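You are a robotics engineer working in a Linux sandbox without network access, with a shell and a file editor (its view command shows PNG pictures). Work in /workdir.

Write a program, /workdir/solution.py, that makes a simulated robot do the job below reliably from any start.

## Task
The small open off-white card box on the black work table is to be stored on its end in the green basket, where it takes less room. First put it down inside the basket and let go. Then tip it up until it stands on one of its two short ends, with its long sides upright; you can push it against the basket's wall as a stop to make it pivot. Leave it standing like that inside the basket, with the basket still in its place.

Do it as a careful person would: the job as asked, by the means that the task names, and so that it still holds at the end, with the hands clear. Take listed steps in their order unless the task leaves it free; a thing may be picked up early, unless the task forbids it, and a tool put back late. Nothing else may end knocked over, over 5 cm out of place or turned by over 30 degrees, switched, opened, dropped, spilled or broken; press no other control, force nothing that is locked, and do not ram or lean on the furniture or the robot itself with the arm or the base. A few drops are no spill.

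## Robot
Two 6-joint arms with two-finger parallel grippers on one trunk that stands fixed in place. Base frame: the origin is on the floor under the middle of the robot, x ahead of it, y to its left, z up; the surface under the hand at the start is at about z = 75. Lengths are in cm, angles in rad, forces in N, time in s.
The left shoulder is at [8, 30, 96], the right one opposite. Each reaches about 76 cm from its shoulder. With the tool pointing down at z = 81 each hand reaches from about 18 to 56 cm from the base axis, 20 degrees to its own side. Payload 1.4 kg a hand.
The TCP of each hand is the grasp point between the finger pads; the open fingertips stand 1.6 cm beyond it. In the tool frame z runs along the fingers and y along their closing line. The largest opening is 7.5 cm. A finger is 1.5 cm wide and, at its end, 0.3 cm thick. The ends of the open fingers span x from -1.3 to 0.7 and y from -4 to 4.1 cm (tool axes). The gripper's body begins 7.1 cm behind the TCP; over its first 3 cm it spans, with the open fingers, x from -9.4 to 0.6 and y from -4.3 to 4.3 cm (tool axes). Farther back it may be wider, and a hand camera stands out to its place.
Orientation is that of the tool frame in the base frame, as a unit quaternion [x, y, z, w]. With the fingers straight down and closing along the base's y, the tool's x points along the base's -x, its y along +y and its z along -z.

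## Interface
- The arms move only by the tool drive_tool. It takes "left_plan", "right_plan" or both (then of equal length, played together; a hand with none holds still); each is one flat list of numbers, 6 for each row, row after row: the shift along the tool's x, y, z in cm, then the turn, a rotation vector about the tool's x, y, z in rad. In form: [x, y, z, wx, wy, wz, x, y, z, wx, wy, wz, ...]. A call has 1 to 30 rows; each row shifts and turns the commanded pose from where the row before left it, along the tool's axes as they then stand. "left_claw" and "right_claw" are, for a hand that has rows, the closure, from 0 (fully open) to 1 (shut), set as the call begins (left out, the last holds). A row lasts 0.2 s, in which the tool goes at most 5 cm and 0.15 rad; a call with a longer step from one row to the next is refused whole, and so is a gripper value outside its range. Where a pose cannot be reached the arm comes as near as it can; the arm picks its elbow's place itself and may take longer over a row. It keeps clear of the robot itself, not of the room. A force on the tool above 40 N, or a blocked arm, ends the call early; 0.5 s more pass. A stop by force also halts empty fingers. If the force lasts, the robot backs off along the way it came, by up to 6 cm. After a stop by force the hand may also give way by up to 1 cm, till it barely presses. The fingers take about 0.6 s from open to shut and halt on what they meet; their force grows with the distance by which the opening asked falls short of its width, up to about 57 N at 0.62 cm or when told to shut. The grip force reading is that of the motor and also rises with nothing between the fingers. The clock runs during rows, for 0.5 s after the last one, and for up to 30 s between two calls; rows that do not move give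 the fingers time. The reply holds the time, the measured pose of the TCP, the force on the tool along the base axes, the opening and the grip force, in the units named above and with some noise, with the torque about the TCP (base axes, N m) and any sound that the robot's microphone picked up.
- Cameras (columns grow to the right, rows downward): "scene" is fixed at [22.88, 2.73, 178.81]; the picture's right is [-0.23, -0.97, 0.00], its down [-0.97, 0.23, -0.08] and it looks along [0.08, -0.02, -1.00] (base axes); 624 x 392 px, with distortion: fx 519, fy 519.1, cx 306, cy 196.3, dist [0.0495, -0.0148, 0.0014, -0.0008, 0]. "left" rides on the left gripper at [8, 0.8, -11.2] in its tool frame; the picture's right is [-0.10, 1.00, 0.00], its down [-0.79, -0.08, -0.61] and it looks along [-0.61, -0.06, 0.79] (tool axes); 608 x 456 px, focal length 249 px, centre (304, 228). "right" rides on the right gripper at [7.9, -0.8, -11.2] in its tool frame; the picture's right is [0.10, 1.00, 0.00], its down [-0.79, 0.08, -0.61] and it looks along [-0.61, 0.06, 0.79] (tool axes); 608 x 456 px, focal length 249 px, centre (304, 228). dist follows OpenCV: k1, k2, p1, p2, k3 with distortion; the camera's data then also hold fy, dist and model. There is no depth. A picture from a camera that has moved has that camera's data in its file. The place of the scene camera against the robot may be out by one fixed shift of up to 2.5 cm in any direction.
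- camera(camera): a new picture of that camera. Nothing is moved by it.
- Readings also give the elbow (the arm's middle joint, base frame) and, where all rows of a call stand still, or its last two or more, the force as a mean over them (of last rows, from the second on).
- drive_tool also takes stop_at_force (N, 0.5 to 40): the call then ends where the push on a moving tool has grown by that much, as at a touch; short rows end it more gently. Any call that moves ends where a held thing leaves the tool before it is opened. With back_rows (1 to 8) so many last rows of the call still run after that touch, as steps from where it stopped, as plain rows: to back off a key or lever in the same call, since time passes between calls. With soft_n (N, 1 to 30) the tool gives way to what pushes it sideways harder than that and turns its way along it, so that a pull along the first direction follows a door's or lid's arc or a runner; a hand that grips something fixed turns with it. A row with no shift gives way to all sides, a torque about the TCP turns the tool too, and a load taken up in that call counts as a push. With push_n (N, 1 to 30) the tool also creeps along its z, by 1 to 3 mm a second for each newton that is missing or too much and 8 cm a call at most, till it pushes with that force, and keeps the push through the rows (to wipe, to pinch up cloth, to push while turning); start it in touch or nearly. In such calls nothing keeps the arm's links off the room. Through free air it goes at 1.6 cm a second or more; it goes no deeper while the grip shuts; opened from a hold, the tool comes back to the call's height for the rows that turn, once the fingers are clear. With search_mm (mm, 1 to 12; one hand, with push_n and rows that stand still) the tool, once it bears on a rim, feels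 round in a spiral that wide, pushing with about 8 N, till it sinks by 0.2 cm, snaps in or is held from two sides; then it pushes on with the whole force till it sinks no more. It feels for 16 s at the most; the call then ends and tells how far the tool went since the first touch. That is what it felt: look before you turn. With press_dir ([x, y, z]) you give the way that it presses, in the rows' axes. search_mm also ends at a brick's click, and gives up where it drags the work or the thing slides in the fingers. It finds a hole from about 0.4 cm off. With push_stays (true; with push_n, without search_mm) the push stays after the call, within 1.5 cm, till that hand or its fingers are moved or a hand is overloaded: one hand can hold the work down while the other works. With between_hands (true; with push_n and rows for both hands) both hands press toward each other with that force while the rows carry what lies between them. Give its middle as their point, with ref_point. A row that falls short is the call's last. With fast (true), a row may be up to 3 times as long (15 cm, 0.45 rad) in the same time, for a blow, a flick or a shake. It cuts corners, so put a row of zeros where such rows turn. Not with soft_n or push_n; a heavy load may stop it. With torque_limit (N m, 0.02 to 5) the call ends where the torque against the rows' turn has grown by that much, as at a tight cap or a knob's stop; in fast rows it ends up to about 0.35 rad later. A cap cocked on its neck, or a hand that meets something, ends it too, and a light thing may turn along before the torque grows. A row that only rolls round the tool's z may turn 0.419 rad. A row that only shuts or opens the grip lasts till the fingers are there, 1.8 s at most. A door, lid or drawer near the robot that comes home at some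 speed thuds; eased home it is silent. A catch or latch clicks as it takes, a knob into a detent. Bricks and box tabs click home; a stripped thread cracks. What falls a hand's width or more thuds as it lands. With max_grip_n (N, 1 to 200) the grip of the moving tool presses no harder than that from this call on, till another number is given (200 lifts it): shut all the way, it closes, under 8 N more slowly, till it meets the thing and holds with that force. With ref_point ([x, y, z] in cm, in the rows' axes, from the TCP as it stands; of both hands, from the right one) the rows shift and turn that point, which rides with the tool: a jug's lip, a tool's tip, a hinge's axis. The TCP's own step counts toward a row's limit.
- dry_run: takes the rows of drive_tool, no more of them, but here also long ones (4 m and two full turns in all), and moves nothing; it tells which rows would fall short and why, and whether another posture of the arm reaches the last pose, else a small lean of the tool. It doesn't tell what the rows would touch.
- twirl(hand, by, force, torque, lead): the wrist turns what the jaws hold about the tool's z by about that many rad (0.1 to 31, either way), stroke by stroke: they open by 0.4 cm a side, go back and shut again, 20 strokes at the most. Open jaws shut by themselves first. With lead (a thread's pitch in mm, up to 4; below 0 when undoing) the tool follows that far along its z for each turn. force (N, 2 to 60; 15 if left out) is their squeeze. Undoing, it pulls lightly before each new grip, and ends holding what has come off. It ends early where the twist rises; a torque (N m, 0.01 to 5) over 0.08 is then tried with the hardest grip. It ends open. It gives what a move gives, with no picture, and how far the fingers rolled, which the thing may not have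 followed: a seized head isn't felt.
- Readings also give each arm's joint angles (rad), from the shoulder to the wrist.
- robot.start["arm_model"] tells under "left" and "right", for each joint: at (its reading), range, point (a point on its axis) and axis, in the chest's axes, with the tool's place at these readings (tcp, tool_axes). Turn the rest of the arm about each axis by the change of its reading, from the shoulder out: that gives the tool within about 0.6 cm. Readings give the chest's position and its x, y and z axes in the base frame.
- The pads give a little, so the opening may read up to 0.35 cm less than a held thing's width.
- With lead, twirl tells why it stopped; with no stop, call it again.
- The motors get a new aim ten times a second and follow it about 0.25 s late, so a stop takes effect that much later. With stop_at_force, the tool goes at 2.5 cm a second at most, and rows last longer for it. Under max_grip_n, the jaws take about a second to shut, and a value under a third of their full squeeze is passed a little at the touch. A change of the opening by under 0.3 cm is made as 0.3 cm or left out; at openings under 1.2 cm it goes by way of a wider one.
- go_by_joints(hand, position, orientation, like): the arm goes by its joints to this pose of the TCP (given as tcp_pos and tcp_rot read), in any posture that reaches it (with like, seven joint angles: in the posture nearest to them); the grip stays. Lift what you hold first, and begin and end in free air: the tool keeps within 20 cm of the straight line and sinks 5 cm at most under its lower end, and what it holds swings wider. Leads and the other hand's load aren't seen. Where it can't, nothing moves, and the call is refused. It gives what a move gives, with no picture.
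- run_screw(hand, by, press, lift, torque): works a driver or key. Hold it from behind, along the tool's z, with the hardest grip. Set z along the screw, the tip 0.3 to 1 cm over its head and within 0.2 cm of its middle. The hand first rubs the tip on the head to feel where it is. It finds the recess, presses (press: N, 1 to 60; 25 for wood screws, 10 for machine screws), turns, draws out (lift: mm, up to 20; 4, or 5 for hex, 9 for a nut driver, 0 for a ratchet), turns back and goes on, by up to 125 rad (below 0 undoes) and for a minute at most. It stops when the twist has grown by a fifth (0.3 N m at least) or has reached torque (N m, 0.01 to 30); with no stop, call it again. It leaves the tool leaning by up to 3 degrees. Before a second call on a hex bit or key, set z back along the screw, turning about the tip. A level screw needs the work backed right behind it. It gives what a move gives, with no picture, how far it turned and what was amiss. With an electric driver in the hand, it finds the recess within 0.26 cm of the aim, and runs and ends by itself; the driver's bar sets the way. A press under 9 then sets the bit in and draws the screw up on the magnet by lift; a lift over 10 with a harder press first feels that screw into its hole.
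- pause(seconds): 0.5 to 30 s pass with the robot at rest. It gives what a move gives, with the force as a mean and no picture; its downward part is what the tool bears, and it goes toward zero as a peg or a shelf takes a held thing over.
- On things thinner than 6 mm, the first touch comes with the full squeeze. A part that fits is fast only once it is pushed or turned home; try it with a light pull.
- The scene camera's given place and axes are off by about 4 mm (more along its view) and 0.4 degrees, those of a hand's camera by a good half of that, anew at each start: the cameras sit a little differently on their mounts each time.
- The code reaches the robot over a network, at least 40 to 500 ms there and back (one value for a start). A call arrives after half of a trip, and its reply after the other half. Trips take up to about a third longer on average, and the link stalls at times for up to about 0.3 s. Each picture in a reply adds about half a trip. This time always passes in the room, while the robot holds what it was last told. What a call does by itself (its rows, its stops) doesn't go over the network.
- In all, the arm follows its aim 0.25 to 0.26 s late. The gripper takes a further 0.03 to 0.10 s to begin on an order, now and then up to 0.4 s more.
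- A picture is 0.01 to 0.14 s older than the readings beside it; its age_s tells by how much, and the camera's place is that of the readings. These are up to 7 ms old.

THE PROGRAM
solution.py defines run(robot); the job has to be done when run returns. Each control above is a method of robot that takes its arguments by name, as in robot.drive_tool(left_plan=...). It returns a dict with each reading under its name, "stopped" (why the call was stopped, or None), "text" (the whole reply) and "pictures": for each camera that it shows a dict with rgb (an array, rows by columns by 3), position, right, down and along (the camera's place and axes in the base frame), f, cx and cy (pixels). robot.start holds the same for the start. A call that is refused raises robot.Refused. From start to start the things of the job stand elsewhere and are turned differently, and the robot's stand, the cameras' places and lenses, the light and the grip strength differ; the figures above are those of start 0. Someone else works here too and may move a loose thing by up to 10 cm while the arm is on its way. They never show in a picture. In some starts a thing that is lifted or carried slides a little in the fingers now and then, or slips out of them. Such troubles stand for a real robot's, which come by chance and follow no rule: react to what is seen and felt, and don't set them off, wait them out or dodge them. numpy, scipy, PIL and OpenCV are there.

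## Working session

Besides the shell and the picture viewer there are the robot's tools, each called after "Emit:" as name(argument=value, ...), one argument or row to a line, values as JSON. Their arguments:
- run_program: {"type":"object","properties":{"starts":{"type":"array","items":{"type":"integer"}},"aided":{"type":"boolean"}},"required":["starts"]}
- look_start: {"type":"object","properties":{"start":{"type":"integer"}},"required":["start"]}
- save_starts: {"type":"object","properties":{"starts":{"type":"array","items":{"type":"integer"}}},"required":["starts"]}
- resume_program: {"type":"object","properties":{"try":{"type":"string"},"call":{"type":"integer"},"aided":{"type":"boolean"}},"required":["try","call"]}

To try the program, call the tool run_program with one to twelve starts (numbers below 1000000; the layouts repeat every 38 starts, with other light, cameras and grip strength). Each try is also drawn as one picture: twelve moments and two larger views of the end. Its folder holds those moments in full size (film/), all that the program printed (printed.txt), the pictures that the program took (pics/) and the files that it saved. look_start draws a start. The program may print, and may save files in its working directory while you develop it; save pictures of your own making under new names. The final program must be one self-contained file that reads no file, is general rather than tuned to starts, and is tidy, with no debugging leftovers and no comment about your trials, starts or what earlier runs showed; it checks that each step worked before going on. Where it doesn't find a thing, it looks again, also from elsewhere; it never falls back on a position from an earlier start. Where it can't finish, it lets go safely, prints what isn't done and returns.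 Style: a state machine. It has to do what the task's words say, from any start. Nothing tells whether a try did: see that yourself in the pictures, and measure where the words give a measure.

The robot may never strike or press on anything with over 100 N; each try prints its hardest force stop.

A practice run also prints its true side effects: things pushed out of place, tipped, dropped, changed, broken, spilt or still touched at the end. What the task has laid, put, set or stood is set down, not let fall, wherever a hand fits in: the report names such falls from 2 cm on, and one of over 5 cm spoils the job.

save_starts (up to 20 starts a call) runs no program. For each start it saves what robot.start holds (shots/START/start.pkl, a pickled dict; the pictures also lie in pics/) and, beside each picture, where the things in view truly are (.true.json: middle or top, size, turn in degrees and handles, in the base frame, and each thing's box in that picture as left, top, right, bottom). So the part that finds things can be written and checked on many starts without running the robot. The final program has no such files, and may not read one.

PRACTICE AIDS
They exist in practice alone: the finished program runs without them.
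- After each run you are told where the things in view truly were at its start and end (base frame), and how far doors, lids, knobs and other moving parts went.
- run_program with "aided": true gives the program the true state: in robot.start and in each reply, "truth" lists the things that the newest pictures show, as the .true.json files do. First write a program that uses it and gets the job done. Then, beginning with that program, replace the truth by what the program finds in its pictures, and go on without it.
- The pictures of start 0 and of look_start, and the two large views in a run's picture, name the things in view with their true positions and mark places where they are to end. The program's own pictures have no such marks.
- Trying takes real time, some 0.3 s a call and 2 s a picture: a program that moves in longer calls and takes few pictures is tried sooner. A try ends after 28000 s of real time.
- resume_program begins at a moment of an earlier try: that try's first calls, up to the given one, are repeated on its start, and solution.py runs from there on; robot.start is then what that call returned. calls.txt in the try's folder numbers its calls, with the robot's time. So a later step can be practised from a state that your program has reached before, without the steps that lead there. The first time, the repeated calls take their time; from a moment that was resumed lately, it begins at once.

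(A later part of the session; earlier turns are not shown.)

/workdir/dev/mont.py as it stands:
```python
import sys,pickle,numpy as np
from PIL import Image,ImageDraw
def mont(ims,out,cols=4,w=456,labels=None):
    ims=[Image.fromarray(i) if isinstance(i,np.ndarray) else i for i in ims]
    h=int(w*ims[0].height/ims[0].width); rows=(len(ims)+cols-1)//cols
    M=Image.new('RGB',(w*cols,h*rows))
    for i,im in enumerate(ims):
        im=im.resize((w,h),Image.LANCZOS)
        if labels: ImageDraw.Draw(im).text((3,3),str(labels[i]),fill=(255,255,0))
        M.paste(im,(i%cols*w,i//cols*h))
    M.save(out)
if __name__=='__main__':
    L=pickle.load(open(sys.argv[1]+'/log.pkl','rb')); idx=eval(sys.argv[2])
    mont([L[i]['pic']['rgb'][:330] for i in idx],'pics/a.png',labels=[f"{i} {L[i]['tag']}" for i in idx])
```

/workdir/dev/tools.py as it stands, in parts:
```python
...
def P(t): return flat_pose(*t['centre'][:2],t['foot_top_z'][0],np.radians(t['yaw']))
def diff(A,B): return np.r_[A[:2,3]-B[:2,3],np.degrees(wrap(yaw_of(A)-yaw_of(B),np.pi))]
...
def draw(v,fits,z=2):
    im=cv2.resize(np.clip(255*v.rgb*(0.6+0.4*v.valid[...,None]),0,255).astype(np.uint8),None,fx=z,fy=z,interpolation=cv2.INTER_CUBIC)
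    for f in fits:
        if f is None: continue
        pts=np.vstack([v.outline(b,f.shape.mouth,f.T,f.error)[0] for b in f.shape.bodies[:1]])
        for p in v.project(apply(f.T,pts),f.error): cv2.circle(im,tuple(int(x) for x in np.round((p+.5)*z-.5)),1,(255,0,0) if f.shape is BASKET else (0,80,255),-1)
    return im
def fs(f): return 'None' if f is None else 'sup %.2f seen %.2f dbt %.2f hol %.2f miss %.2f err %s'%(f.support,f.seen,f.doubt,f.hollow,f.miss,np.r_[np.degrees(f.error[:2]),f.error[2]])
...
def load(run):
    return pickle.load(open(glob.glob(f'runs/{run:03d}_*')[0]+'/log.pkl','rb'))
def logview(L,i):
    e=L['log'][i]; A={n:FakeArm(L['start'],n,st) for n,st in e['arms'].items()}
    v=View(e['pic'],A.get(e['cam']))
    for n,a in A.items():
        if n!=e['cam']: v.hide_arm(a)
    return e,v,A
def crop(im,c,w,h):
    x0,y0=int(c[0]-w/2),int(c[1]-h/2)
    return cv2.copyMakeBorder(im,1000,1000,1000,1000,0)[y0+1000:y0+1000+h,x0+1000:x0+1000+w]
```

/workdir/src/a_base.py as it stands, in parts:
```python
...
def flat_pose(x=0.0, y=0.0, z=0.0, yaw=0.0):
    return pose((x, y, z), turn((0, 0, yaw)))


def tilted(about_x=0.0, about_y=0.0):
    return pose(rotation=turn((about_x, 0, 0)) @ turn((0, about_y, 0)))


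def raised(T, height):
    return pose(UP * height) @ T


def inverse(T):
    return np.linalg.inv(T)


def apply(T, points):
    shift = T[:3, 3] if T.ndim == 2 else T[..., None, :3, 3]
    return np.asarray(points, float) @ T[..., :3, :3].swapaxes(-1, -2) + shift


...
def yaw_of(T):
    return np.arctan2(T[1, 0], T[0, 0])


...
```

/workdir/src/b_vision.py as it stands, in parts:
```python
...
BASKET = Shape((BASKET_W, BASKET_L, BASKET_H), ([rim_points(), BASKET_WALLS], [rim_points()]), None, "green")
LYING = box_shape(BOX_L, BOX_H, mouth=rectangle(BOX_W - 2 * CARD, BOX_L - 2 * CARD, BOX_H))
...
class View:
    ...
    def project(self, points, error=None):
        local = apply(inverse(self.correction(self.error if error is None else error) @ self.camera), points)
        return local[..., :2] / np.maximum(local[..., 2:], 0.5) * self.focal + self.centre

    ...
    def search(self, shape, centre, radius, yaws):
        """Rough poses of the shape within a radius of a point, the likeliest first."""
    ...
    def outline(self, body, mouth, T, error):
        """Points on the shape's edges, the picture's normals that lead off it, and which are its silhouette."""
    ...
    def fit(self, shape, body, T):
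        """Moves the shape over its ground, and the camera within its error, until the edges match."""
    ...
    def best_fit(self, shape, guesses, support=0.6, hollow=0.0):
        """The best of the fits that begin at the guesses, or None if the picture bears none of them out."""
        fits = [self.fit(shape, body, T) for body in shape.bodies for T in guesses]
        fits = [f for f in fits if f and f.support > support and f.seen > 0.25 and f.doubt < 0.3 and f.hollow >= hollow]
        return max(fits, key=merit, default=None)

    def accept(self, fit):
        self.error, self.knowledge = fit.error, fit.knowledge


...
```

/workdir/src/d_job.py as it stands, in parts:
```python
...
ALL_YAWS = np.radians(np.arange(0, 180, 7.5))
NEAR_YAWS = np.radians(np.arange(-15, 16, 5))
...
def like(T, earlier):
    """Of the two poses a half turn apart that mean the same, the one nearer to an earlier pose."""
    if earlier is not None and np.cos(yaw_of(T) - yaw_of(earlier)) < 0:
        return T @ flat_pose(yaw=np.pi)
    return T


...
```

Emit:
run_program(
  starts=[40,42,43,45,46,47,49,52,53,54,58,60],
  aided=true,
)

```text
start 40: the program ran to its end; ended at 130 s after 76 calls; force stops 0; side effects: none; picture: runs/020_start40/film.png
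truly, at the start (base frame, cm): small white box middle [49.5, 23.1, 76.7], turned -12.0 degrees; green basket top [39.4, -11.1, 75.4], turned -21.0 degrees; green basket middle [39.4, -11.1, 78.0], turned -21.0 degrees; bench scale tare button middle [58.4, -13.5, 76.9], slid to -0.0 (shut 0.0, open 0.2); cord lock button middle [55.9, -27.1, 75.4], slid to -0.0 (shut 0.0, open 0.4); finished cord lock middle [56.4, -27.6, 75.4], turned -134.0 degrees; finished cord lock middle [57.8, -30.8, 75.4], turned -51.0 degrees; finished cord lock middle [59.6, -28.4, 75.4], turned 119.0 degrees; cord lock button middle [60.2, -28.1, 75.4], slid to -0.0 (shut 0.0, open 0.4); parts scoop middle [64.8, -21.2, 77.1], turned 180.0 degrees; finished cord lock middle [60.8, -31.9, 75.4], turned 81.0 degrees; bench scale middle [67.0, -8.0, 75.9], turned -90.0 degrees; cord lock button middle [62.8, -29.4, 75.4], slid to -0.0 (shut 0.0, open 0.4); cord lock button middle [61.5, -32.0, 75.4], slid to -0.0 (shut 0.0, open 0.4); finished cord lock middle [63.5, -29.4, 75.4], turned -86.0 degrees
truly, at the end (base frame, cm): small white box middle [39.1, -9.5, 79.6], turned -22.0 degrees; green basket top [38.6, -11.3, 75.4], turned -21.0 degrees; green basket middle [38.6, -11.3, 78.0], turned -21.0 degrees
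truly, parts that move: bench scale tare button slides from 0 (shut) to 2 (open) mm: -0 at the start, -0 to -0 on the way, -0 at the end; cord lock button slides from 0 (shut) to 4 (open) mm: -0 at the start, -0 to -0 on the way, -0 at the end
set_down: the box is not where it was
Done: the box stands on its end in the basket.
surv plan appr pinc carr set_ ! reco surv plan appr pinc carr set_ plan aim_ tip_ chec fini

start 42: the program ran to its end; ended at 95 s after 58 calls; force stops 0; side effects: none; picture: runs/020_start42/film.png
truly, at the start (base frame, cm): small white box middle [35.8, 8.6, 76.7], turned 95.0 degrees; green basket top [38.8, -17.8, 75.4], turned 29.0 degrees; green basket middle [38.8, -17.8, 78.0], turned 29.0 degrees; cord lock button middle [55.9, -27.1, 75.4], slid to -0.0 (shut 0.0, open 0.4); finished cord lock middle [56.4, -27.6, 75.4], turned -134.0 degrees; cord lock button middle [57.3, -31.2, 75.4], slid to -0.0 (shut 0.0, open 0.4); finished cord lock middle [57.8, -30.8, 75.4], turned -51.0 degrees; bench scale tare button middle [58.4, -13.5, 76.9], slid to -0.0 (shut 0.0, open 0.2); finished cord lock middle [59.6, -28.4, 75.4], turned 119.0 degrees; cord lock button middle [60.2, -28.1, 75.4], slid to -0.0 (shut 0.0, open 0.4); finished cord lock middle [60.9, -31.8, 75.4], turned 81.0 degrees; cord lock button middle [61.5, -31.9, 75.4], slid to -0.0 (shut 0.0, open 0.4); cord lock button middle [62.8, -29.4, 75.4], slid to -0.0 (shut 0.0, open 0.4); finished cord lock middle [63.5, -29.4, 75.4], turned -86.0 degrees; lid middle [64.0, 12.0, 80.9], turned -180.0 degrees; spring stock bag middle [62.2, -39.5, 76.1]
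truly, at the end (base frame, cm): small white box middle [38.4, -15.9, 79.6], turned 31.0 degrees; green basket top [39.2, -17.3, 75.4], turned 29.0 degrees; green basket middle [39.2, -17.3, 78.0], turned 29.0 degrees
truly, parts that move: cord lock button slides from 0 (shut) to 4 (open) mm: -0 at the start, -0 to -0 on the way, -0 at the end; bench scale tare button slides from 0 (shut) to 2 (open) mm: -0 at the start, -0 to -0 on the way, -0 at the end
Done: the box stands on its end in the basket.
surv plan appr pinc carr set_ plan aim_ tip_ chec fini

start 43: the program ran to its end; ended at 101 s after 58 calls; force stops 0; side effects: none; picture: runs/020_start43/film.png
truly, at the start (base frame, cm): small white box middle [49.9, 16.2, 76.7], turned 179.0 degrees; green basket top [36.1, -18.9, 75.4], turned -135.0 degrees; green basket middle [36.1, -18.9, 78.0], turned -135.0 degrees; bench scale tare button middle [58.4, -18.5, 76.9], slid to -0.0 (shut 0.0, open 0.2); cord lock button middle [55.9, -32.1, 75.4], slid to -0.0 (shut 0.0, open 0.4); finished cord lock middle [56.4, -32.6, 75.4], turned -134.0 degrees; cord lock button middle [57.3, -36.2, 75.4], slid to -0.0 (shut 0.0, open 0.4); finished cord lock middle [57.8, -35.8, 75.4], turned -51.0 degrees; finished cord lock middle [59.6, -33.4, 75.4], turned 119.0 degrees; cord lock button middle [60.2, -33.1, 75.4], slid to -0.0 (shut 0.0, open 0.4)
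truly, at the end (base frame, cm): small white box middle [36.3, -16.9, 79.6], turned 45.0 degrees; green basket top [36.0, -18.4, 75.4], turned -135.0 degrees; green basket middle [36.0, -18.4, 78.0], turned -135.0 degrees; cord lock button middle [57.3, -36.2, 75.4], slid to -0.0 (shut 0.0, open 0.4); cord lock button middle [55.9, -32.1, 75.4], slid to -0.0 (shut 0.0, open 0.4); finished cord lock middle [56.4, -32.6, 75.4], turned -134.0 degrees; finished cord lock middle [57.8, -35.8, 75.4], turned -51.0 degrees; finished cord lock middle [59.6, -33.4, 75.4], turned 119.0 degrees
truly, parts that move: bench scale tare button slides from 0 (shut) to 2 (open) mm: -0 at the start, -0 to -0 on the way, -0 at the end; cord lock button slides from 0 (shut) to 4 (open) mm: -0 at the start, -0 to -0 on the way, -0 at the end; work lamp switch slides from 0 (shut) to 2 (open) mm: -0 at the start, -0 to -0 on the way, -0 at the end
Done: the box stands on its end in the basket.
surv plan appr pinc carr set_ plan aim_ tip_ chec fini

start 45: the program ran to its end; ended at 105 s after 58 calls; force stops 0; side effects: none; picture: runs/020_start45/film.png
truly, at the start (base frame, cm): small white box middle [34.6, 25.7, 76.7], turned 29.0 degrees; green basket top [38.0, -6.9, 75.4], turned 166.0 degrees; green basket middle [38.0, -6.9, 78.0], turned 166.0 degrees; bench scale tare button middle [58.4, -8.5, 76.9], slid to -0.0 (shut 0.0, open 0.2); lid middle [64.0, 17.0, 80.9], turned -180.0 degrees; finished cord lock middle [56.4, -22.6, 75.4], turned -134.0 degrees; lidded box middle [64.0, 17.0, 78.0], turned -180.0 degrees; finished cord lock middle [57.8, -25.8, 75.4], turned -51.0 degrees; finished cord lock middle [59.6, -23.4, 75.4], turned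 119.0 degrees
truly, at the end (base frame, cm): small white box middle [38.7, -7.3, 79.6], turned -9.0 degrees; green basket top [38.7, -7.9, 75.4], turned 166.0 degrees; green basket middle [38.7, -7.9, 78.0], turned 166.0 degrees; scorched reject shell middle [56.5, -62.0, 75.4], turned 125.0 degrees
truly, parts that move: bench scale tare button slides from 0 (shut) to 2 (open) mm: -0 at the start, -0 to -0 on the way, -0 at the end; cord lock button slides from 0 (shut) to 4 (open) mm: -0 at the start, -0 to -0 on the way, -0 at the end
Done: the box stands on its end in the basket.
surv plan appr pinc carr set_ plan aim_ tip_ chec fini

start 46: the program ran to its end; ended at 145 s after 84 calls; force stops 0; side effects: none; picture: runs/020_start46/film.png
truly, at the start (base frame, cm): small white box middle [52.1, 17.2, 76.7], turned -160.0 degrees; green basket top [39.1, -12.0, 75.4], turned 167.0 degrees; green basket middle [39.1, -12.0, 78.0], turned 167.0 degrees; cord lock button middle [60.9, -22.1, 75.4], slid to -0.0 (shut 0.0, open 0.4); finished cord lock middle [61.4, -22.6, 75.4], turned -134.0 degrees; bench scale tare button middle [63.4, -8.5, 76.9], slid to -0.0 (shut 0.0, open 0.2); cord lock button middle [62.3, -26.3, 75.4], slid to -0.0 (shut 0.0, open 0.4); finished cord lock middle [62.8, -25.8, 75.4], turned -51.0 degrees
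truly, at the end (base frame, cm): small white box middle [39.9, -11.5, 79.6], turned 172.0 degrees; green basket top [39.1, -12.6, 75.4], turned 167.0 degrees; green basket middle [39.1, -12.6, 78.0], turned 167.0 degrees
truly, parts that move: cord lock button slides from 0 (shut) to 4 (open) mm: -0 at the start, -0 to -0 on the way, -0 at the end; bench scale tare button slides from 0 (shut) to 2 (open) mm: -0 at the start, -0 to -0 on the way, -0 at the end
set_down: the box is not where it was
Done: the box stands on its end in the basket.
surv plan appr pinc plan appr pinc carr set_ ! reco surv plan appr pinc carr set_ plan aim_ tip_ chec fini

start 47: the program ran to its end; ended at 108 s after 59 calls; force stops 0; side effects: none; picture: runs/020_start47/film.png
truly, at the start (base frame, cm): small white box middle [54.2, 11.9, 76.7], turned -54.0 degrees; green basket top [42.0, -15.9, 75.4], turned -129.0 degrees; green basket middle [42.0, -15.9, 78.0], turned -129.0 degrees; bench scale tare button middle [63.4, -13.5, 76.9], slid to -0.0 (shut 0.0, open 0.2); cord lock button middle [60.9, -27.1, 75.4], slid to -0.0 (shut 0.0, open 0.4); finished cord lock middle [61.4, -27.6, 75.4], turned -134.0 degrees; cord lock button middle [62.3, -31.2, 75.4], slid to -0.0 (shut 0.0, open 0.4); finished cord lock middle [62.8, -30.8, 75.4], turned -51.0 degrees
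truly, at the end (base frame, cm): small white box middle [41.8, -12.6, 79.6], turned -134.0 degrees; green basket top [41.9, -14.5, 75.4], turned -129.0 degrees; green basket middle [41.9, -14.5, 78.0], turned -129.0 degrees
truly, parts that move: bench scale tare button slides from 0 (shut) to 2 (open) mm: -0 at the start, -0 to -0 on the way, -0 at the end; cord lock button slides from 0 (shut) to 4 (open) mm: -0 at the start, -0 to -0 on the way, -0 at the end; work lamp switch slides from 0 (shut) to 2 (open) mm: -0 at the start, -0 to -0 on the way, -0 at the end
set_down: the box is not where it was
Done: the box stands on its end in the basket.
surv plan appr pinc carr set_ ! reco surv scan plan aim_ tip_ chec fini

start 49: the program ran to its end; ended at 121 s after 61 calls; force stops 0; side effects: none; picture: runs/020_start49/film.png
truly, at the start (base frame, cm): small white box middle [31.0, 23.2, 76.7], turned 144.0 degrees; green basket top [31.9, -9.6, 75.4], turned -157.0 degrees; green basket middle [31.9, -9.6, 78.0], turned -157.0 degrees; cord lock button middle [50.9, -22.1, 75.4], slid to -0.0 (shut 0.0, open 0.4); bench scale tare button middle [53.4, -8.5, 76.9], slid to -0.0 (shut 0.0, open 0.2); finished cord lock middle [51.4, -22.6, 75.4], turned -134.0 degrees; cord lock button middle [52.3, -26.2, 75.4], slid to -0.0 (shut 0.0, open 0.4); finished cord lock middle [52.8, -25.8, 75.4], turned -51.0 degrees; finished cord lock middle [54.6, -23.4, 75.4], turned 119.0 degrees; cord lock button middle [55.2, -23.1, 75.4], slid to -0.0 (shut 0.0, open 0.4); lid middle [59.0, 17.0, 80.9], turned -180.0 degrees; finished cord lock middle [55.9, -26.8, 75.4], turned 81.0 degrees; cord lock button middle [56.5, -26.9, 75.4],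 slid to -0.0 (shut 0.0, open 0.4); cord lock button middle [57.8, -24.4, 75.4], slid to -0.0 (shut 0.0, open 0.4); parts scoop middle [59.8, -16.2, 77.1], turned -180.0 degrees; finished cord lock middle [58.5, -24.4, 75.4], turned -86.0 degrees
truly, at the end (base frame, cm): small white box middle [31.4, -9.7, 79.6], turned 25.0 degrees; green basket top [31.7, -9.1, 75.4], turned -157.0 degrees; green basket middle [31.7, -9.1, 78.0], turned -157.0 degrees; shell stock bag middle [56.9, -45.1, 76.6]; cord lock button middle [52.3, -26.2, 75.4], slid to -0.0 (shut 0.0, open 0.4); spring stock bag middle [57.2, -34.5, 76.1]; plastic tub middle [60.5, -55.0, 79.3], turned 90.0 degrees; finished cord lock middle [52.8, -25.8, 75.4], turned -51.0 degrees; cord lock button middle [50.9, -22.1, 75.4], slid to -0.0 (shut 0.0, open 0.4); finished cord lock middle [51.4, -22.6, 75.4], turned -134.0 degrees
truly, parts that move: cord lock button slides from 0 (shut) to 4 (open) mm: -0 at the start, -0 to -0 on the way, -0 at the end; bench scale tare button slides from 0 (shut) to 2 (open) mm: -0 at the start, -0 to -0 on the way, -0 at the end
Done: the box stands on its end in the basket.
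surv plan appr pinc plan appr pinc carr set_ plan aim_ tip_ chec fini

start 52: the program ran to its end; ended at 105 s after 55 calls; force stops 0; side effects: none; picture: runs/020_start52/film.png
truly, at the start (base frame, cm): small white box middle [39.7, 19.8, 76.7], turned 55.0 degrees; green basket top [37.8, -0.4, 75.4], turned 86.0 degrees; green basket middle [37.8, -0.4, 78.0], turned 86.0 degrees; lid middle [64.0, 17.0, 80.9], turned -180.0 degrees; lidded box middle [64.0, 17.0, 78.0], turned -180.0 degrees; bench scale tare button middle [58.4, -8.5, 76.9], slid to -0.0 (shut 0.0, open 0.2); cord lock button middle [55.9, -22.1, 75.4], slid to -0.0 (shut 0.0, open 0.4); finished cord lock middle [56.4, -22.6, 75.4], turned -134.0 degrees; cord lock button middle [57.3, -26.3, 75.4], slid to -0.0 (shut 0.0, open 0.4); finished cord lock middle [57.8, -25.8, 75.4], turned -51.0 degrees; finished cord lock middle [59.6, -23.4, 75.4], turned 119.0 degrees; cord lock button middle [60.2, -23.1, 75.4], slid to -0.0 (shut 0.0, open 0.4)
truly, at the end (base frame, cm): small white box middle [37.6, 0.8, 79.6], turned -99.0 degrees; green basket top [37.7, 0.7, 75.4], turned 86.0 degrees; green basket middle [37.7, 0.7, 78.0], turned 86.0 degrees
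truly, parts that move: bench scale tare button slides from 0 (shut) to 2 (open) mm: -0 at the start, -0 to -0 on the way, -0 at the end; cord lock button slides from 0 (shut) to 4 (open) mm: -0 at the start, -0 to -0 on the way, -0 at the end
Done: the box stands on its end in the basket.
surv plan appr pinc carr set_ plan aim_ tip_ chec fini

start 53: the program ran to its end; ended at 103 s after 58 calls; force stops 0; side effects: none; picture: runs/020_start53/film.png
truly, at the start (base frame, cm): small white box middle [37.3, 14.8, 76.7], turned 9.0 degrees; green basket top [40.9, -13.1, 75.4], turned 19.0 degrees; green basket middle [40.9, -13.1, 78.0], turned 19.0 degrees; bench scale tare button middle [58.4, -13.5, 76.9], slid to -0.0 (shut 0.0, open 0.2); cord lock button middle [55.9, -27.1, 75.4], slid to -0.0 (shut 0.0, open 0.4); finished cord lock middle [56.4, -27.6, 75.4], turned -134.0 degrees; cord lock button middle [57.3, -31.2, 75.4], slid to -0.0 (shut 0.0, open 0.4); finished cord lock middle [57.8, -30.8, 75.4], turned -51.0 degrees; finished cord lock middle [59.6, -28.4, 75.4], turned 119.0 degrees; parts scoop middle [64.8, -21.2, 77.1], turned -180.0 degrees; finished cord lock middle [60.9, -31.8, 75.4], turned 81.0 degrees; bench scale middle [67.0, -8.0, 75.9], turned -90.0 degrees; finished cord lock middle [63.5, -29.4, 75.4], turned -86.0 degrees
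truly, at the end (base frame, cm): small white box middle [40.2, -11.9, 79.6], turned 21.0 degrees; green basket top [41.6, -13.6, 75.4], turned 20.0 degrees; green basket middle [41.6, -13.6, 78.0], turned 20.0 degrees; cord lock button middle [57.3, -31.2, 75.4], slid to -0.0 (shut 0.0, open 0.4)
truly, parts that move: bench scale tare button slides from 0 (shut) to 2 (open) mm: -0 at the start, -0 to -0 on the way, -0 at the end; cord lock button slides from 0 (shut) to 4 (open) mm: -0 at the start, -0 to -0 on the way, -0 at the end
Done: the box stands on its end in the basket.
surv plan appr pinc plan appr pinc carr set_ plan aim_ tip_ chec fini

start 54: the program ran to its end; ended at 96 s after 56 calls; force stops 0; side effects: none; picture: runs/020_start54/film.png
truly, at the start (base frame, cm): small white box middle [40.9, 12.9, 76.7], turned 109.0 degrees; green basket top [44.5, -13.0, 75.4], turned 8.0 degrees; green basket middle [44.5, -13.0, 78.0], turned 8.0 degrees; cord lock button middle [60.9, -27.1, 75.4], slid to -0.0 (shut 0.0, open 0.4); finished cord lock middle [61.4, -27.6, 75.4], turned -134.0 degrees; bench scale tare button middle [63.4, -13.5, 76.9], slid to -0.0 (shut 0.0, open 0.2); cord lock button middle [62.3, -31.3, 75.4], slid to -0.0 (shut 0.0, open 0.4); finished cord lock middle [62.8, -30.8, 75.4], turned -51.0 degrees; finished cord lock middle [64.6, -28.4, 75.4], turned 119.0 degrees; cord lock button middle [65.2, -28.1, 75.4], slid to -0.0 (shut 0.0, open 0.4); finished cord lock middle [65.8, -31.9, 75.4], turned 81.0 degrees; cord lock button middle [66.5, -32.0, 75.4], slid to -0.0 (shut 0.0, open 0.4); cord lock button middle [67.8, -29.4, 75.4], slid to -0.0 (shut 0.0, open 0.4); finished cord lock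 middle [68.5, -29.4, 75.4], turned -86.0 degrees; parts scoop middle [69.8, -21.2, 77.1], turned 180.0 degrees
truly, at the end (base frame, cm): small white box middle [45.0, -14.9, 79.6], turned -176.0 degrees; green basket top [45.3, -12.7, 75.4], turned 6.0 degrees; green basket middle [45.3, -12.7, 78.0], turned 6.0 degrees
truly, parts that move: cord lock button slides from 0 (shut) to 4 (open) mm: -0 at the start, -0 to -0 on the way, -0 at the end; bench scale tare button slides from 0 (shut) to 2 (open) mm: -0 at the start, -0 to -0 on the way, -0 at the end
Done: the box stands on its end in the basket.
surv plan appr pinc carr set_ plan aim_ tip_ chec fini

start 58: the program ran to its end; ended at 98 s after 58 calls; force stops 0; side effects: none; picture: runs/020_start58/film.png
truly, at the start (base frame, cm): small white box middle [42.3, 17.7, 76.7], turned 59.0 degrees; green basket top [38.9, -18.8, 75.4], turned -179.0 degrees; green basket middle [38.9, -18.8, 78.0], turned -179.0 degrees; bench scale tare button middle [58.4, -13.5, 76.9], slid to -0.0 (shut 0.0, open 0.2); cord lock button middle [55.9, -27.1, 75.4], slid to -0.0 (shut 0.0, open 0.4); finished cord lock middle [56.4, -27.6, 75.4], turned -134.0 degrees; finished cord lock middle [57.8, -30.8, 75.4], turned -51.0 degrees; finished cord lock middle [59.6, -28.4, 75.4], turned 119.0 degrees; cord lock button middle [60.2, -28.1, 75.4], slid to -0.0 (shut 0.0, open 0.4)
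truly, at the end (base frame, cm): small white box middle [39.3, -18.5, 79.6], turned 4.0 degrees; green basket top [39.1, -18.8, 75.4], turned -179.0 degrees; green basket middle [39.1, -18.8, 78.0], turned -179.0 degrees
truly, parts that move: bench scale tare button slides from 0 (shut) to 2 (open) mm: -0 at the start, -0 to -0 on the way, -0 at the end; cord lock button slides from 0 (shut) to 4 (open) mm: -0 at the start, -0 to -0 on the way, -0 at the end
set_down: the box is not where it was
Done: the box stands on its end in the basket.
surv plan appr pinc carr set_ ! reco surv plan aim_ tip_ chec fini

start 60: the program ran to its end; ended at 164 s after 89 calls; force stops 0; side effects: none; picture: runs/020_start60/film.png
truly, at the start (base frame, cm): small white box middle [41.6, 22.3, 76.7], turned -56.0 degrees; green basket top [49.1, -14.3, 75.4], turned -179.0 degrees; green basket middle [49.1, -14.3, 78.0], turned -179.0 degrees; bench scale tare button middle [63.4, -13.5, 76.9], slid to -0.0 (shut 0.0, open 0.2); cord lock button middle [60.9, -27.1, 75.4], slid to -0.0 (shut 0.0, open 0.4); finished cord lock middle [61.4, -27.6, 75.4], turned -134.0 degrees; lid middle [69.0, 12.0, 80.9], turned -180.0 degrees; lidded box middle [69.0, 12.0, 78.0], turned -180.0 degrees; finished cord lock middle [62.8, -30.8, 75.4], turned -51.0 degrees; finished cord lock middle [64.6, -28.4, 75.4], turned 119.0 degrees
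truly, at the end (base frame, cm): small white box middle [48.6, -14.1, 79.6], turned 0.0 degrees; green basket top [48.7, -14.7, 75.4], turned -179.0 degrees; green basket middle [48.7, -14.7, 78.0], turned -179.0 degrees
truly, parts that move: bench scale tare button slides from 0 (shut) to 2 (open) mm: -0 at the start, -0 to -0 on the way, -0 at the end; cord lock button slides from 0 (shut) to 4 (open) mm: -0 at the start, -0 to -0 on the way, -0 at the end
aim_at_rim: the box has been moved
Done: the box stands on its end in the basket.
surv plan appr pinc carr set_ plan aim_ ! reco surv plan appr pinc carr set_ plan aim_ tip_ chec fini
```

```bash
cd /workdir; for s in 40 46 60 47; do echo == $s; awk '/carry/{c++} c==1' runs/020_start$s/trace.txt | awk '/aim_at|approach/{exit} {print}' | cut -c1-130 | sed 's/  */ /g' | grep -v "op 1.4\|^\[.*\(recover\|survey\)"; done
```

```text
== 40
[13] carry box (49.5 23.3 75.0 y169) bk (38.7 -11.9 75.0 y159)
 l 28 at [ 37.1 -11.18 87.94] lag [-0.01 0.05 0.34] op 0.26
 pic 4 left TRUE box [36.6, -16.5, 87.1] -22.0 t4 bk [39.4, -11.1, 78.0] -21.0 t0
 fit lying (38.4 -17.1 84.1 y158) sup 0.70 seen 0.65 dbt 0.15 hol 0.89 miss 0.57 err [ 0.07 0.05 -0.01]
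 held shift [-1.62 0.94 -1.21] rot [-0.07 -2.11 -0.82]
 fit basket (40.1 -9.7 75.0 y160) sup 0.80 seen 0.80 dbt 0.03 hol 0.00 miss 0.47 err [-1.84 -2.24 -0.13]
[15] set_down box (49.5 23.3 75.0 y169) bk (40.1 -9.7 75.0 y160)
 l 4 at [36.73 -7.6 85.77] lag [-0.35 -0.06 -0.54] op 0.26
 l 1 at [37.02 -7.39 85.74] lag [-0.4 0.1 -0.57] op 0.26
 l 9 at [37.47 -7.94 81.12] lag [-0.01 -0.3 0.66] op 0.26
 l 1 at [36.99 -7.31 80.07] lag [-0.1 -0.07 -0.07] op 0.26
 l 2 at [36.98 -7.33 79.82] lag [-0.11 -0.09 0.18] op 0.26
 l 2 at [37.15 -7.46 79.73] lag [ 0.06 -0.22 0.59] op 0.26
 pic 5 left TRUE box [36.7, -12.8, 77.1] -21.0 t0 bk [39.1, -10.9, 78.0] -21.0 t0
 fit basket (40.3 -9.7 75.0 y159) sup 0.76 seen 0.94 dbt 0.04 hol 0.00 miss 0.63 err [-2.33 -4.21 -0.16]
 fit lying None
 fit standing None
 !! Setback('the box is not where it was')
 pic 6 scene TRUE box [36.7, -12.8, 77.1] -21.0 t0 bk [39.1, -10.9, 78.0] -21.0 t0
 fit basket (38.4 -11.8 75.0 y159) sup 1.00 seen 1.00 dbt 0.12 hol 0.00 miss 0.26 err [ 0.04 -0.01 -0.05]
 fit lying (36.1 -13.4 75.4 y159) sup 1.00 seen 1.00 dbt 0.18 hol 1.00 miss 0.48 err [ 0.04 -0.01 -0.12]
[27] plan box (36.1 -13.4 75.4 y159) bk (38.4 -11.8 75.0 y159)
== 46
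[17] carry box (46.3 14.7 75.0 y16) bk (39.0 -12.6 75.0 y167)
 l 22 at [ 38.05 -12.11 87.84] lag [0.03 0.1 0.4 ] op 0.27
 pic 6 left TRUE box [39.0, -15.8, 86.4] 168.0 t2 bk [39.1, -12.0, 78.0] 167.0 t0
 fit lying (40.0 -16.9 86.1 y-13) sup 0.74 seen 0.59 dbt 0.09 hol 0.60 miss 0.57 err [-0.23 -0.8 0.18]
 held shift [ 1.88 -0.05 0.56] rot [ 0.6 -13.3 -0.02]
 fit basket (38.6 -12.8 75.0 y165) sup 0.98 seen 0.83 dbt 0.02 hol 0.00 miss 0.18 err [ 0.85 0.27 -0.79]
[19] set_down box (46.3 14.7 75.0 y16) bk (38.6 -12.8 75.0 y165)
 l 4 at [ 36.16 -12.07 86.25] lag [-0.19 -0.04 0.51] op 0.27
 l 9 at [ 36.65 -12.29 80.81] lag [ 0.11 -0.3 0.92] op 0.27
 l 1 at [ 36.28 -11.83 79.57] lag [ 0.04 -0.1 0.25] op 0.27
 l 2 at [ 36.28 -11.85 79.44] lag [ 0.04 -0.12 0.62] op 0.27
 l 2 at [ 36.33 -11.92 79.41] lag [ 0.09 -0.19 1.09] op 0.27
 pic 7 left TRUE box [36.7, -15.6, 77.1] 167.0 t0 bk [39.2, -12.1, 78.0] 167.0 t0
 fit basket (38.9 -12.9 75.0 y165) sup 0.99 seen 0.94 dbt 0.03 hol 0.00 miss 0.15 err [ 1.06 0.06 -0.78]
 fit lying None
 fit standing None
 !! Setback('the box is not where it was')
 pic 8 scene TRUE box [36.7, -15.6, 77.1] 167.0 t0 bk [39.2, -12.1, 78.0] 167.0 t0
 fit basket (39.1 -12.7 75.0 y167) sup 1.00 seen 1.00 dbt 0.10 hol 0.00 miss 0.19 err [ 0.02 -0.02 0.1 ]
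 fit lying (36.6 -15.9 75.4 y167) sup 1.00 seen 1.00 dbt 0.16 hol 0.97 miss 0.43 err [ 0.02 -0.02 0.05]
[30] plan box (36.6 -15.9 75.4 y-13) bk (39.1 -12.7 75.0 y167)
== 60
[12] carry box (41.4 23.0 75.0 y124) bk (49.1 -14.9 75.0 y1)
 l 22 at [47.93 -4.84 87.75] lag [ 0.06 -0.02 0.31] op 0.26
 pic 4 left TRUE box [49.7, -8.7, 86.1] 1.0 t4 bk [49.1, -14.3, 78.0] -179.0 t0
 fit lying (50.4 -10.0 84.4 y-177) sup 0.89 seen 0.74 dbt 0.11 hol 1.00 miss 0.33 err [-1.61 -1.33 -0.17]
 held shift [-1.3 1. -0.89] rot [-1.61 -1.82 2.7 ]
 fit basket (48.6 -14.5 75.0 y1) sup 0.81 seen 0.59 dbt 0.02 hol 0.00 miss 0.36 err [ 1.72 -0.92 -0.37]
[14] set_down box (41.4 23.0 75.0 y124) bk (48.6 -14.5 75.0 y1)
 l 3 at [45.95 -3.34 85.4 ] lag [-0.19 -0.15 -0.57] op 0.26
 l 9 at [46.35 -3.37 80.89] lag [ 0.02 -0.33 0.77] op 0.26
 l 1 at [46.14 -3.18 80.38] lag [ 0.02 -0.32 0.67] op 0.26
 l 2 at [46.19 -3.19 79.97] lag [ 0.07 -0.33 0.76] op 0.26
 l 2 at [46.15 -3.15 79.42] lag [ 0.03 -0.29 0.71] op 0.26
 l 2 at [46.12 -3.2 78.86] lag [ 0. -0.34 0.65] op 0.26
 l 2 at [46.29 -3.3 78.6 ] lag [ 0.17 -0.44 0.89] op 0.26
 l 2 at [46.42 -3.43 78.56] lag [ 0.3 -0.57 1.35] op 0.26
 pic 5 left TRUE box [47.3, -6.8, 77.1] 0.0 t0 bk [48.7, -13.6, 78.0] -179.0 t0
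 fit basket (46.6 -13.6 75.0 y1) sup 0.82 seen 0.72 dbt 0.03 hol 0.00 miss 0.32 err [ 1.98 0.12 -0.46]
 fit lying (47.0 -6.7 75.4 y1) sup 0.71 seen 1.00 dbt 0.05 hol 0.51 miss 0.63 err [ 2.08 0.53 -0.35]
 fit standing None
[25] plan box (47.0 -6.7 75.4 y-179) bk (46.6 -13.6 75.0 y1)
== 47
[13] carry box (54.5 10.9 75.0 y126) bk (41.4 -19.1 75.0 y51)
 l 16 at [34.38 -9.08 87.79] lag [0.15 0.08 0.19] op 0.25
 pic 4 left TRUE box [37.7, -10.7, 86.3] -129.0 t3 bk [42.0, -15.9, 78.0] -129.0 t0
 fit lying (37.3 -12.2 85.4 y51) sup 1.00 seen 0.70 dbt 0.04 hol 1.00 miss 0.14 err [-0.35 -0.04 -0.04]
 held shift [ 0.2 -0.08 0.32] rot [ 0.4 -0.59 0.16]
 fit basket (41.2 -17.9 75.0 y50) sup 0.90 seen 0.46 dbt 0.04 hol 0.00 miss 0.55 err [ 2.11 2.85 -0.51]
[15] set_down box (54.5 10.9 75.0 y126) bk (41.2 -17.9 75.0 y50)
 l 3 at [33.9 -7.98 84.69] lag [-0.15 -0.08 -0.57] op 0.25
 l 9 at [34.11 -8.11 79.92] lag [-0.1 -0.29 0.51] op 0.25
 l 1 at [34.05 -7.89 79.6 ] lag [-0.1 -0.29 0.35] op 0.25
 l 2 at [34.14 -7.98 79.29] lag [-0.01 -0.38 0.54] op 0.25
 l 2 at [34.17 -8.01 78.88] lag [ 0.02 -0.41 0.63] op 0.25
 l 2 at [34.13 -7.94 78.54] lag [-0.02 -0.34 0.79] op 0.25
 l 2 at [34.13 -7.97 78.51] lag [-0.02 -0.37 1.26] op 0.25
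 pic 5 left TRUE box [36.7, -9.3, 77.1] -130.0 t0 bk [41.5, -15.1, 78.0] -129.0 t0
 fit basket (40.9 -17.1 75.0 y51) sup 0.98 seen 0.56 dbt 0.04 hol 0.00 miss 0.24 err [ 2.47 1.71 -0.57]
 fit lying None
 fit standing None
 !! Setback('the box is not where it was')
 pic 6 scene TRUE box [36.7, -9.3, 77.1] -130.0 t0 bk [41.5, -15.1, 78.0] -129.0 t0
 fit basket (41.0 -15.4 75.0 y51) sup 1.00 seen 1.00 dbt 0.09 hol 0.00 miss 0.11 err [ 0.01 0. -0.31]
 fit lying None
[28] scan box (36.8 -11.1 75.4 y49) bk (41.0 -15.4 75.0 y51)
 r 20 at [ 38.56 -10.32 94.21] lag [ 0.04 -0.22 0.21] op 7.5
 pic 7 right TRUE box [36.7, -9.3, 77.1] -130.0 t0 bk [41.5, -15.1, 78.0] -129.0 t0
 fit basket (41.9 -15.5 75.0 y55) sup 0.98 seen 0.85 dbt 0.03 hol 0.00 miss 0.30 err [ 1.62 -2.24 -0.1 ]
 fit lying (36.6 -10.0 75.4 y54) sup 1.00 seen 1.00 dbt 0.04 hol 0.73 miss 0.20 err [ 1.58 -2.22 -0.11]
 fit standing None
[30] plan box (36.6 -10.0 75.4 y54) bk (41.9 -15.5 75.0 y55)
```

```bash
cd /workdir; cat > dev/hb.py <<'E'
from tools import *
ims=[];lab=[]
for run,s,i in eval(sys.argv[1]):
    L=pickle.load(open(f'runs/{run:03d}_start{s}/log.pkl','rb')); e,v,A=logview(L,i); arm=A[e['cam']]
    G=[arm.read @ raised(tilted(about_y=a), d) @ arm.held for a,d in ((0, 0), (0, 1), (-0.25, 0), (0.25, 0))]
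    F=[v.fit(LYING,b,g) for b in LYING.bodies for g in G]
    f=max(filter(None,F),key=merit,default=None)
    im=draw(v,[f],2)
    for p in v.project(apply(G[0],v.outline(LYING.bodies[0],LYING.mouth,G[0],v.error)[0])): cv2.circle(im,tuple(int(x) for x in np.round((p+.5)*2-.5)),1,(255,0,0),-1)
    c=v.project(apply(G[0],(0,0,2)))*2
    ims.append(crop(im,c,560,460)); lab.append((s,i,e['cam']))
mont(ims,'pics/a.png',cols=3,w=560,labels=lab)
E
python3 dev/hb.py "[(20,40,3),(20,46,5),(20,60,3),(20,40,4),(20,46,6),(20,60,4)]"; for s in 40 46 60; do grep -m2 "held shift" runs/020_start$s/trace.txt; done
```

```text
    held shift [-0.23  0.3  -0.25] rot [-0.14 -2.18  0.32]
    held shift [-1.62  0.94 -1.21] rot [-0.07 -2.11 -0.82]
    held shift [ 0.16 -0.1   0.11] rot [0.55 0.18 0.94]
    held shift [ 1.88 -0.05  0.56] rot [  0.6  -13.3   -0.02]
    held shift [ 0.15 -0.23  0.02] rot [ 0.06 -0.56 -0.46]
    held shift [-1.3   1.   -0.89] rot [-1.61 -1.82  2.7 ]
```

View /workdir/pics/a.png

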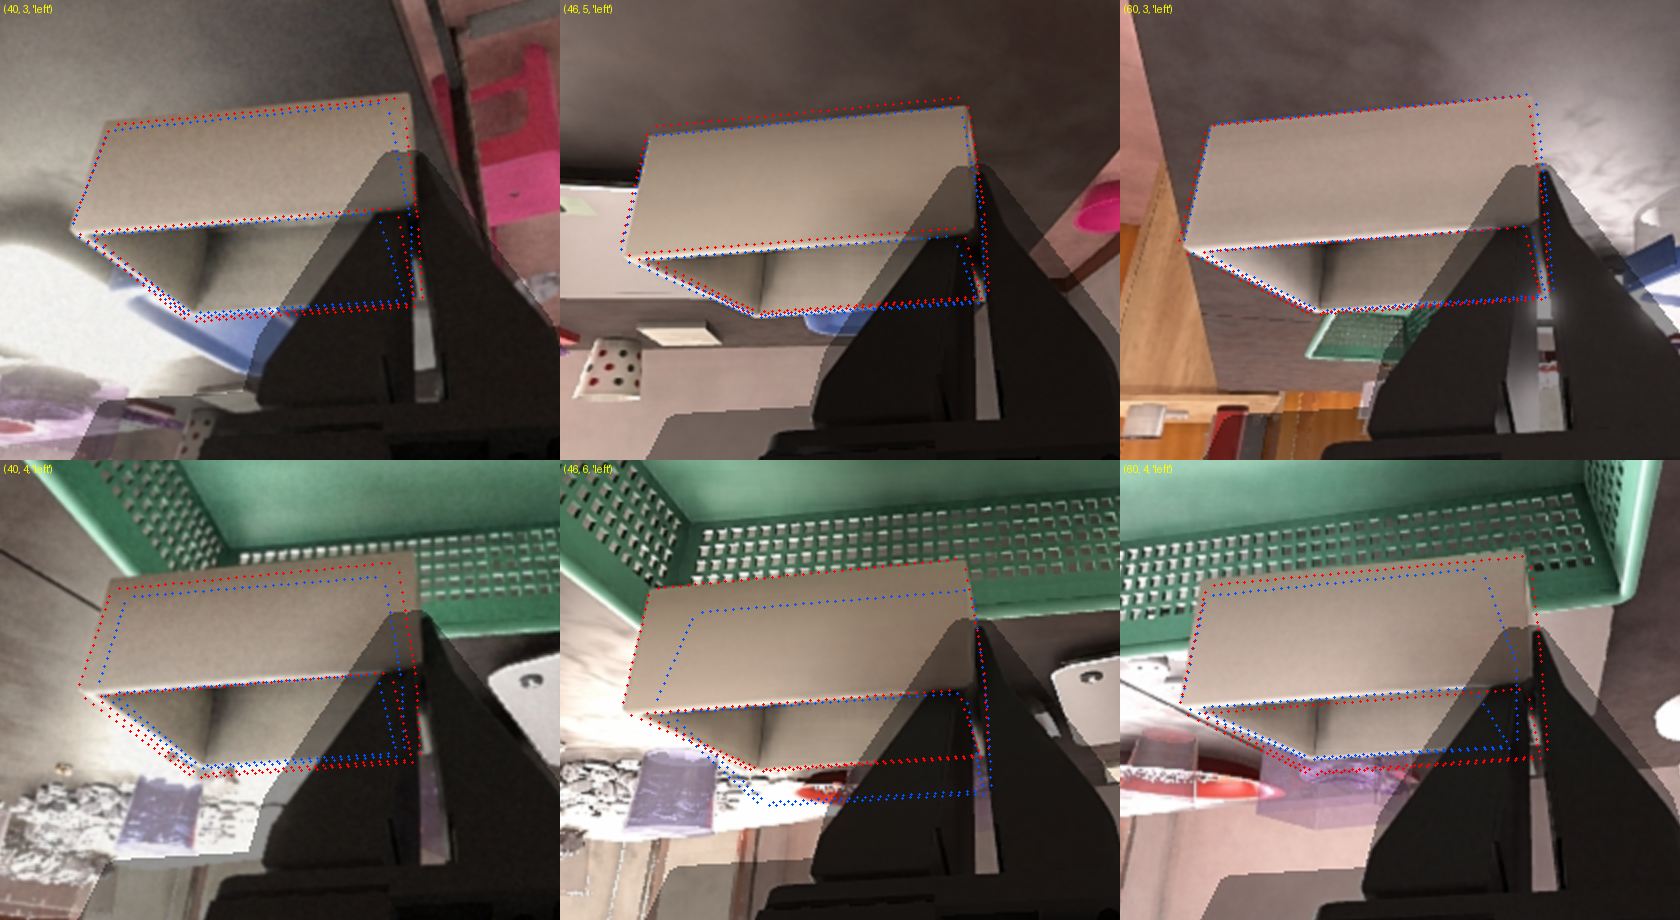

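```bash
cd /workdir; cat > dev/t_aim.py <<'E'
from tools import *
for d in sorted(glob.glob('runs/019_*')+glob.glob('runs/020_*')):
    L=pickle.load(open(d+'/log.pkl','rb')); prev=None
    for i,e in enumerate(L['log']):
        first=e['state']=='aim_at_rim' and prev!='aim_at_rim'; prev=e['state']
        if not first: continue
        e,v,A=logview(L,i); S,B=e['basket'],e['box']
        G=[flat_pose(*T[:2,3],75.4,yaw_of(T)) for T in v.search(LYING,B[:3,3],12,ALL_YAWS)[:5]]
        f=v.best_fit(LYING,G,hollow=0.38); v.accept(f); Bn=like(f.T,B); S=Bn@inverse(B)@S
        G=[S]+v.search(BASKET,S[:3,3],3,yaw_of(S)+NEAR_YAWS)[:2]
        F=[v.fit(BASKET,b,g) for b in BASKET.bodies for g in G]; k=max(filter(None,F),key=merit)
        tb,tk=P(e['truth']['small']),like(P(e['truth']['green']),k.T)
        print(d[5:],i,diff(inverse(k.T)@Bn,inverse(tk)@tb),'true',diff(inverse(tk)@tb,np.eye(4)),fs(k)[:44],np.degrees(k.error-f.error)[:2].round(1))
E
python3 dev/t_aim.py
```

```text
019_start1 7 [-0.11  0.06 -0.71] true [-0.68 -3.84  1.  ] sup 1.00 seen 0.38 dbt 0.17 hol 0.00 miss 0. [ 0.4 -1.1]
019_start10 6 [0.07 1.81 0.4 ] true [0.13 4.12 3.  ] sup 1.00 seen 0.39 dbt 2.24 hol 0.00 miss 0. [-0.4  0.3]
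019_start12 6 [ 0.11  0.13 -0.09] true [0.   5.72 0.  ] sup 1.00 seen 0.37 dbt 0.20 hol 0.00 miss 0. [-0.9  0.7]
019_start25 9 [ 0.07 -0.21  0.16] true [-0.1  -4.21 -9.  ] sup 1.00 seen 0.39 dbt 0.23 hol 0.00 miss 0. [ 1.1 -0. ]
019_start3 13 [-0.01  0.21  0.18] true [-0.03  3.79  0.  ] sup 1.00 seen 0.38 dbt 0.20 hol 0.00 miss 0. [-0.5 -0.2]
019_start32 6 [-0.05  3.73  0.86] true [-0.  -3.3 -1. ] sup 1.00 seen 0.37 dbt 0.20 hol 0.00 miss 0. [0.4 0.9]
019_start32 9 [0.29 3.16 0.72] true [-0.  -3.3 -1. ] sup 1.00 seen 0.36 dbt 0.18 hol 0.00 miss 0. [-1.5  0.5]
020_start40 12 [-0.07  0.29  0.02] true [ 0.42  4.77 -2.  ] sup 1.00 seen 0.39 dbt 0.21 hol 0.00 miss 0. [1.4 0.1]
020_start42 6 [-0.02 -0.12  0.77] true [-0.04 -4.21 -1.  ] sup 1.00 seen 0.37 dbt 0.19 hol 0.00 miss 0. [ 0.1 -0. ]
020_start43 6 [ 0.03 -2.84 -0.42] true [1.06 6.86 2.  ] sup 1.00 seen 0.38 dbt 0.13 hol 0.00 miss 0. [0.2 0.1]
020_start45 6 [ 0.08  0.04 -0.08] true [-0.15 -5.6   0.  ] sup 1.00 seen 0.34 dbt 2.24 hol 0.00 miss 0. [-0.8  0.9]
020_start46 14 [0.03 1.87 0.61] true [-0.76  4.65  2.  ] sup 1.00 seen 0.35 dbt 0.43 hol 0.00 miss 0. [-0.8 -0.3]
020_start47 8 [-0.09  0.23  0.27] true [ 1.49  7.38 -1.  ] sup 1.00 seen 0.32 dbt 2.24 hol 0.00 miss 0. [-0.1 -1. ]
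020_start49 8 [-0.07  1.05  0.2 ] true [-0.26  5.54 -2.  ] sup 1.00 seen 0.36 dbt 2.24 hol 0.00 miss 0. [0.1 0. ]
020_start52 6 [ 0.   -0.49 -0.2 ] true [0.28 6.03 0.  ] sup 1.00 seen 0.36 dbt 2.24 hol 0.00 miss 0. [-0.9  0.9]
020_start53 8 [-0.08  2.76  0.9 ] true [-0.83 -3.74 -1.  ] sup 1.00 seen 0.37 dbt 0.22 hol 0.00 miss 0. [-0.3 -0.8]
020_start54 6 [-0.15  0.2   0.14] true [-0.29  4.38 -2.  ] sup 1.00 seen 0.39 dbt 0.20 hol 0.00 miss 0. [-0.8 -0.7]
020_start58 7 [-0.06  0.49 -0.3 ] true [0.01 6.3  0.  ] sup 1.00 seen 0.37 dbt 2.24 hol 0.00 miss 0. [ 0.3 -0.3]
020_start60 6 [-0.08 -0.01  0.37] true [-1.28  6.82 -1.  ] sup 1.00 seen 0.42 dbt 0.21 hol 0.00 miss 0. [0.1 0.2]
020_start60 14 [ 0.1  -0.03 -0.43] true [-0.62 -6.59 -3.  ] sup 1.00 seen 0.36 dbt 2.24 hol 0.00 miss 0. [-0.8  0.3]
```

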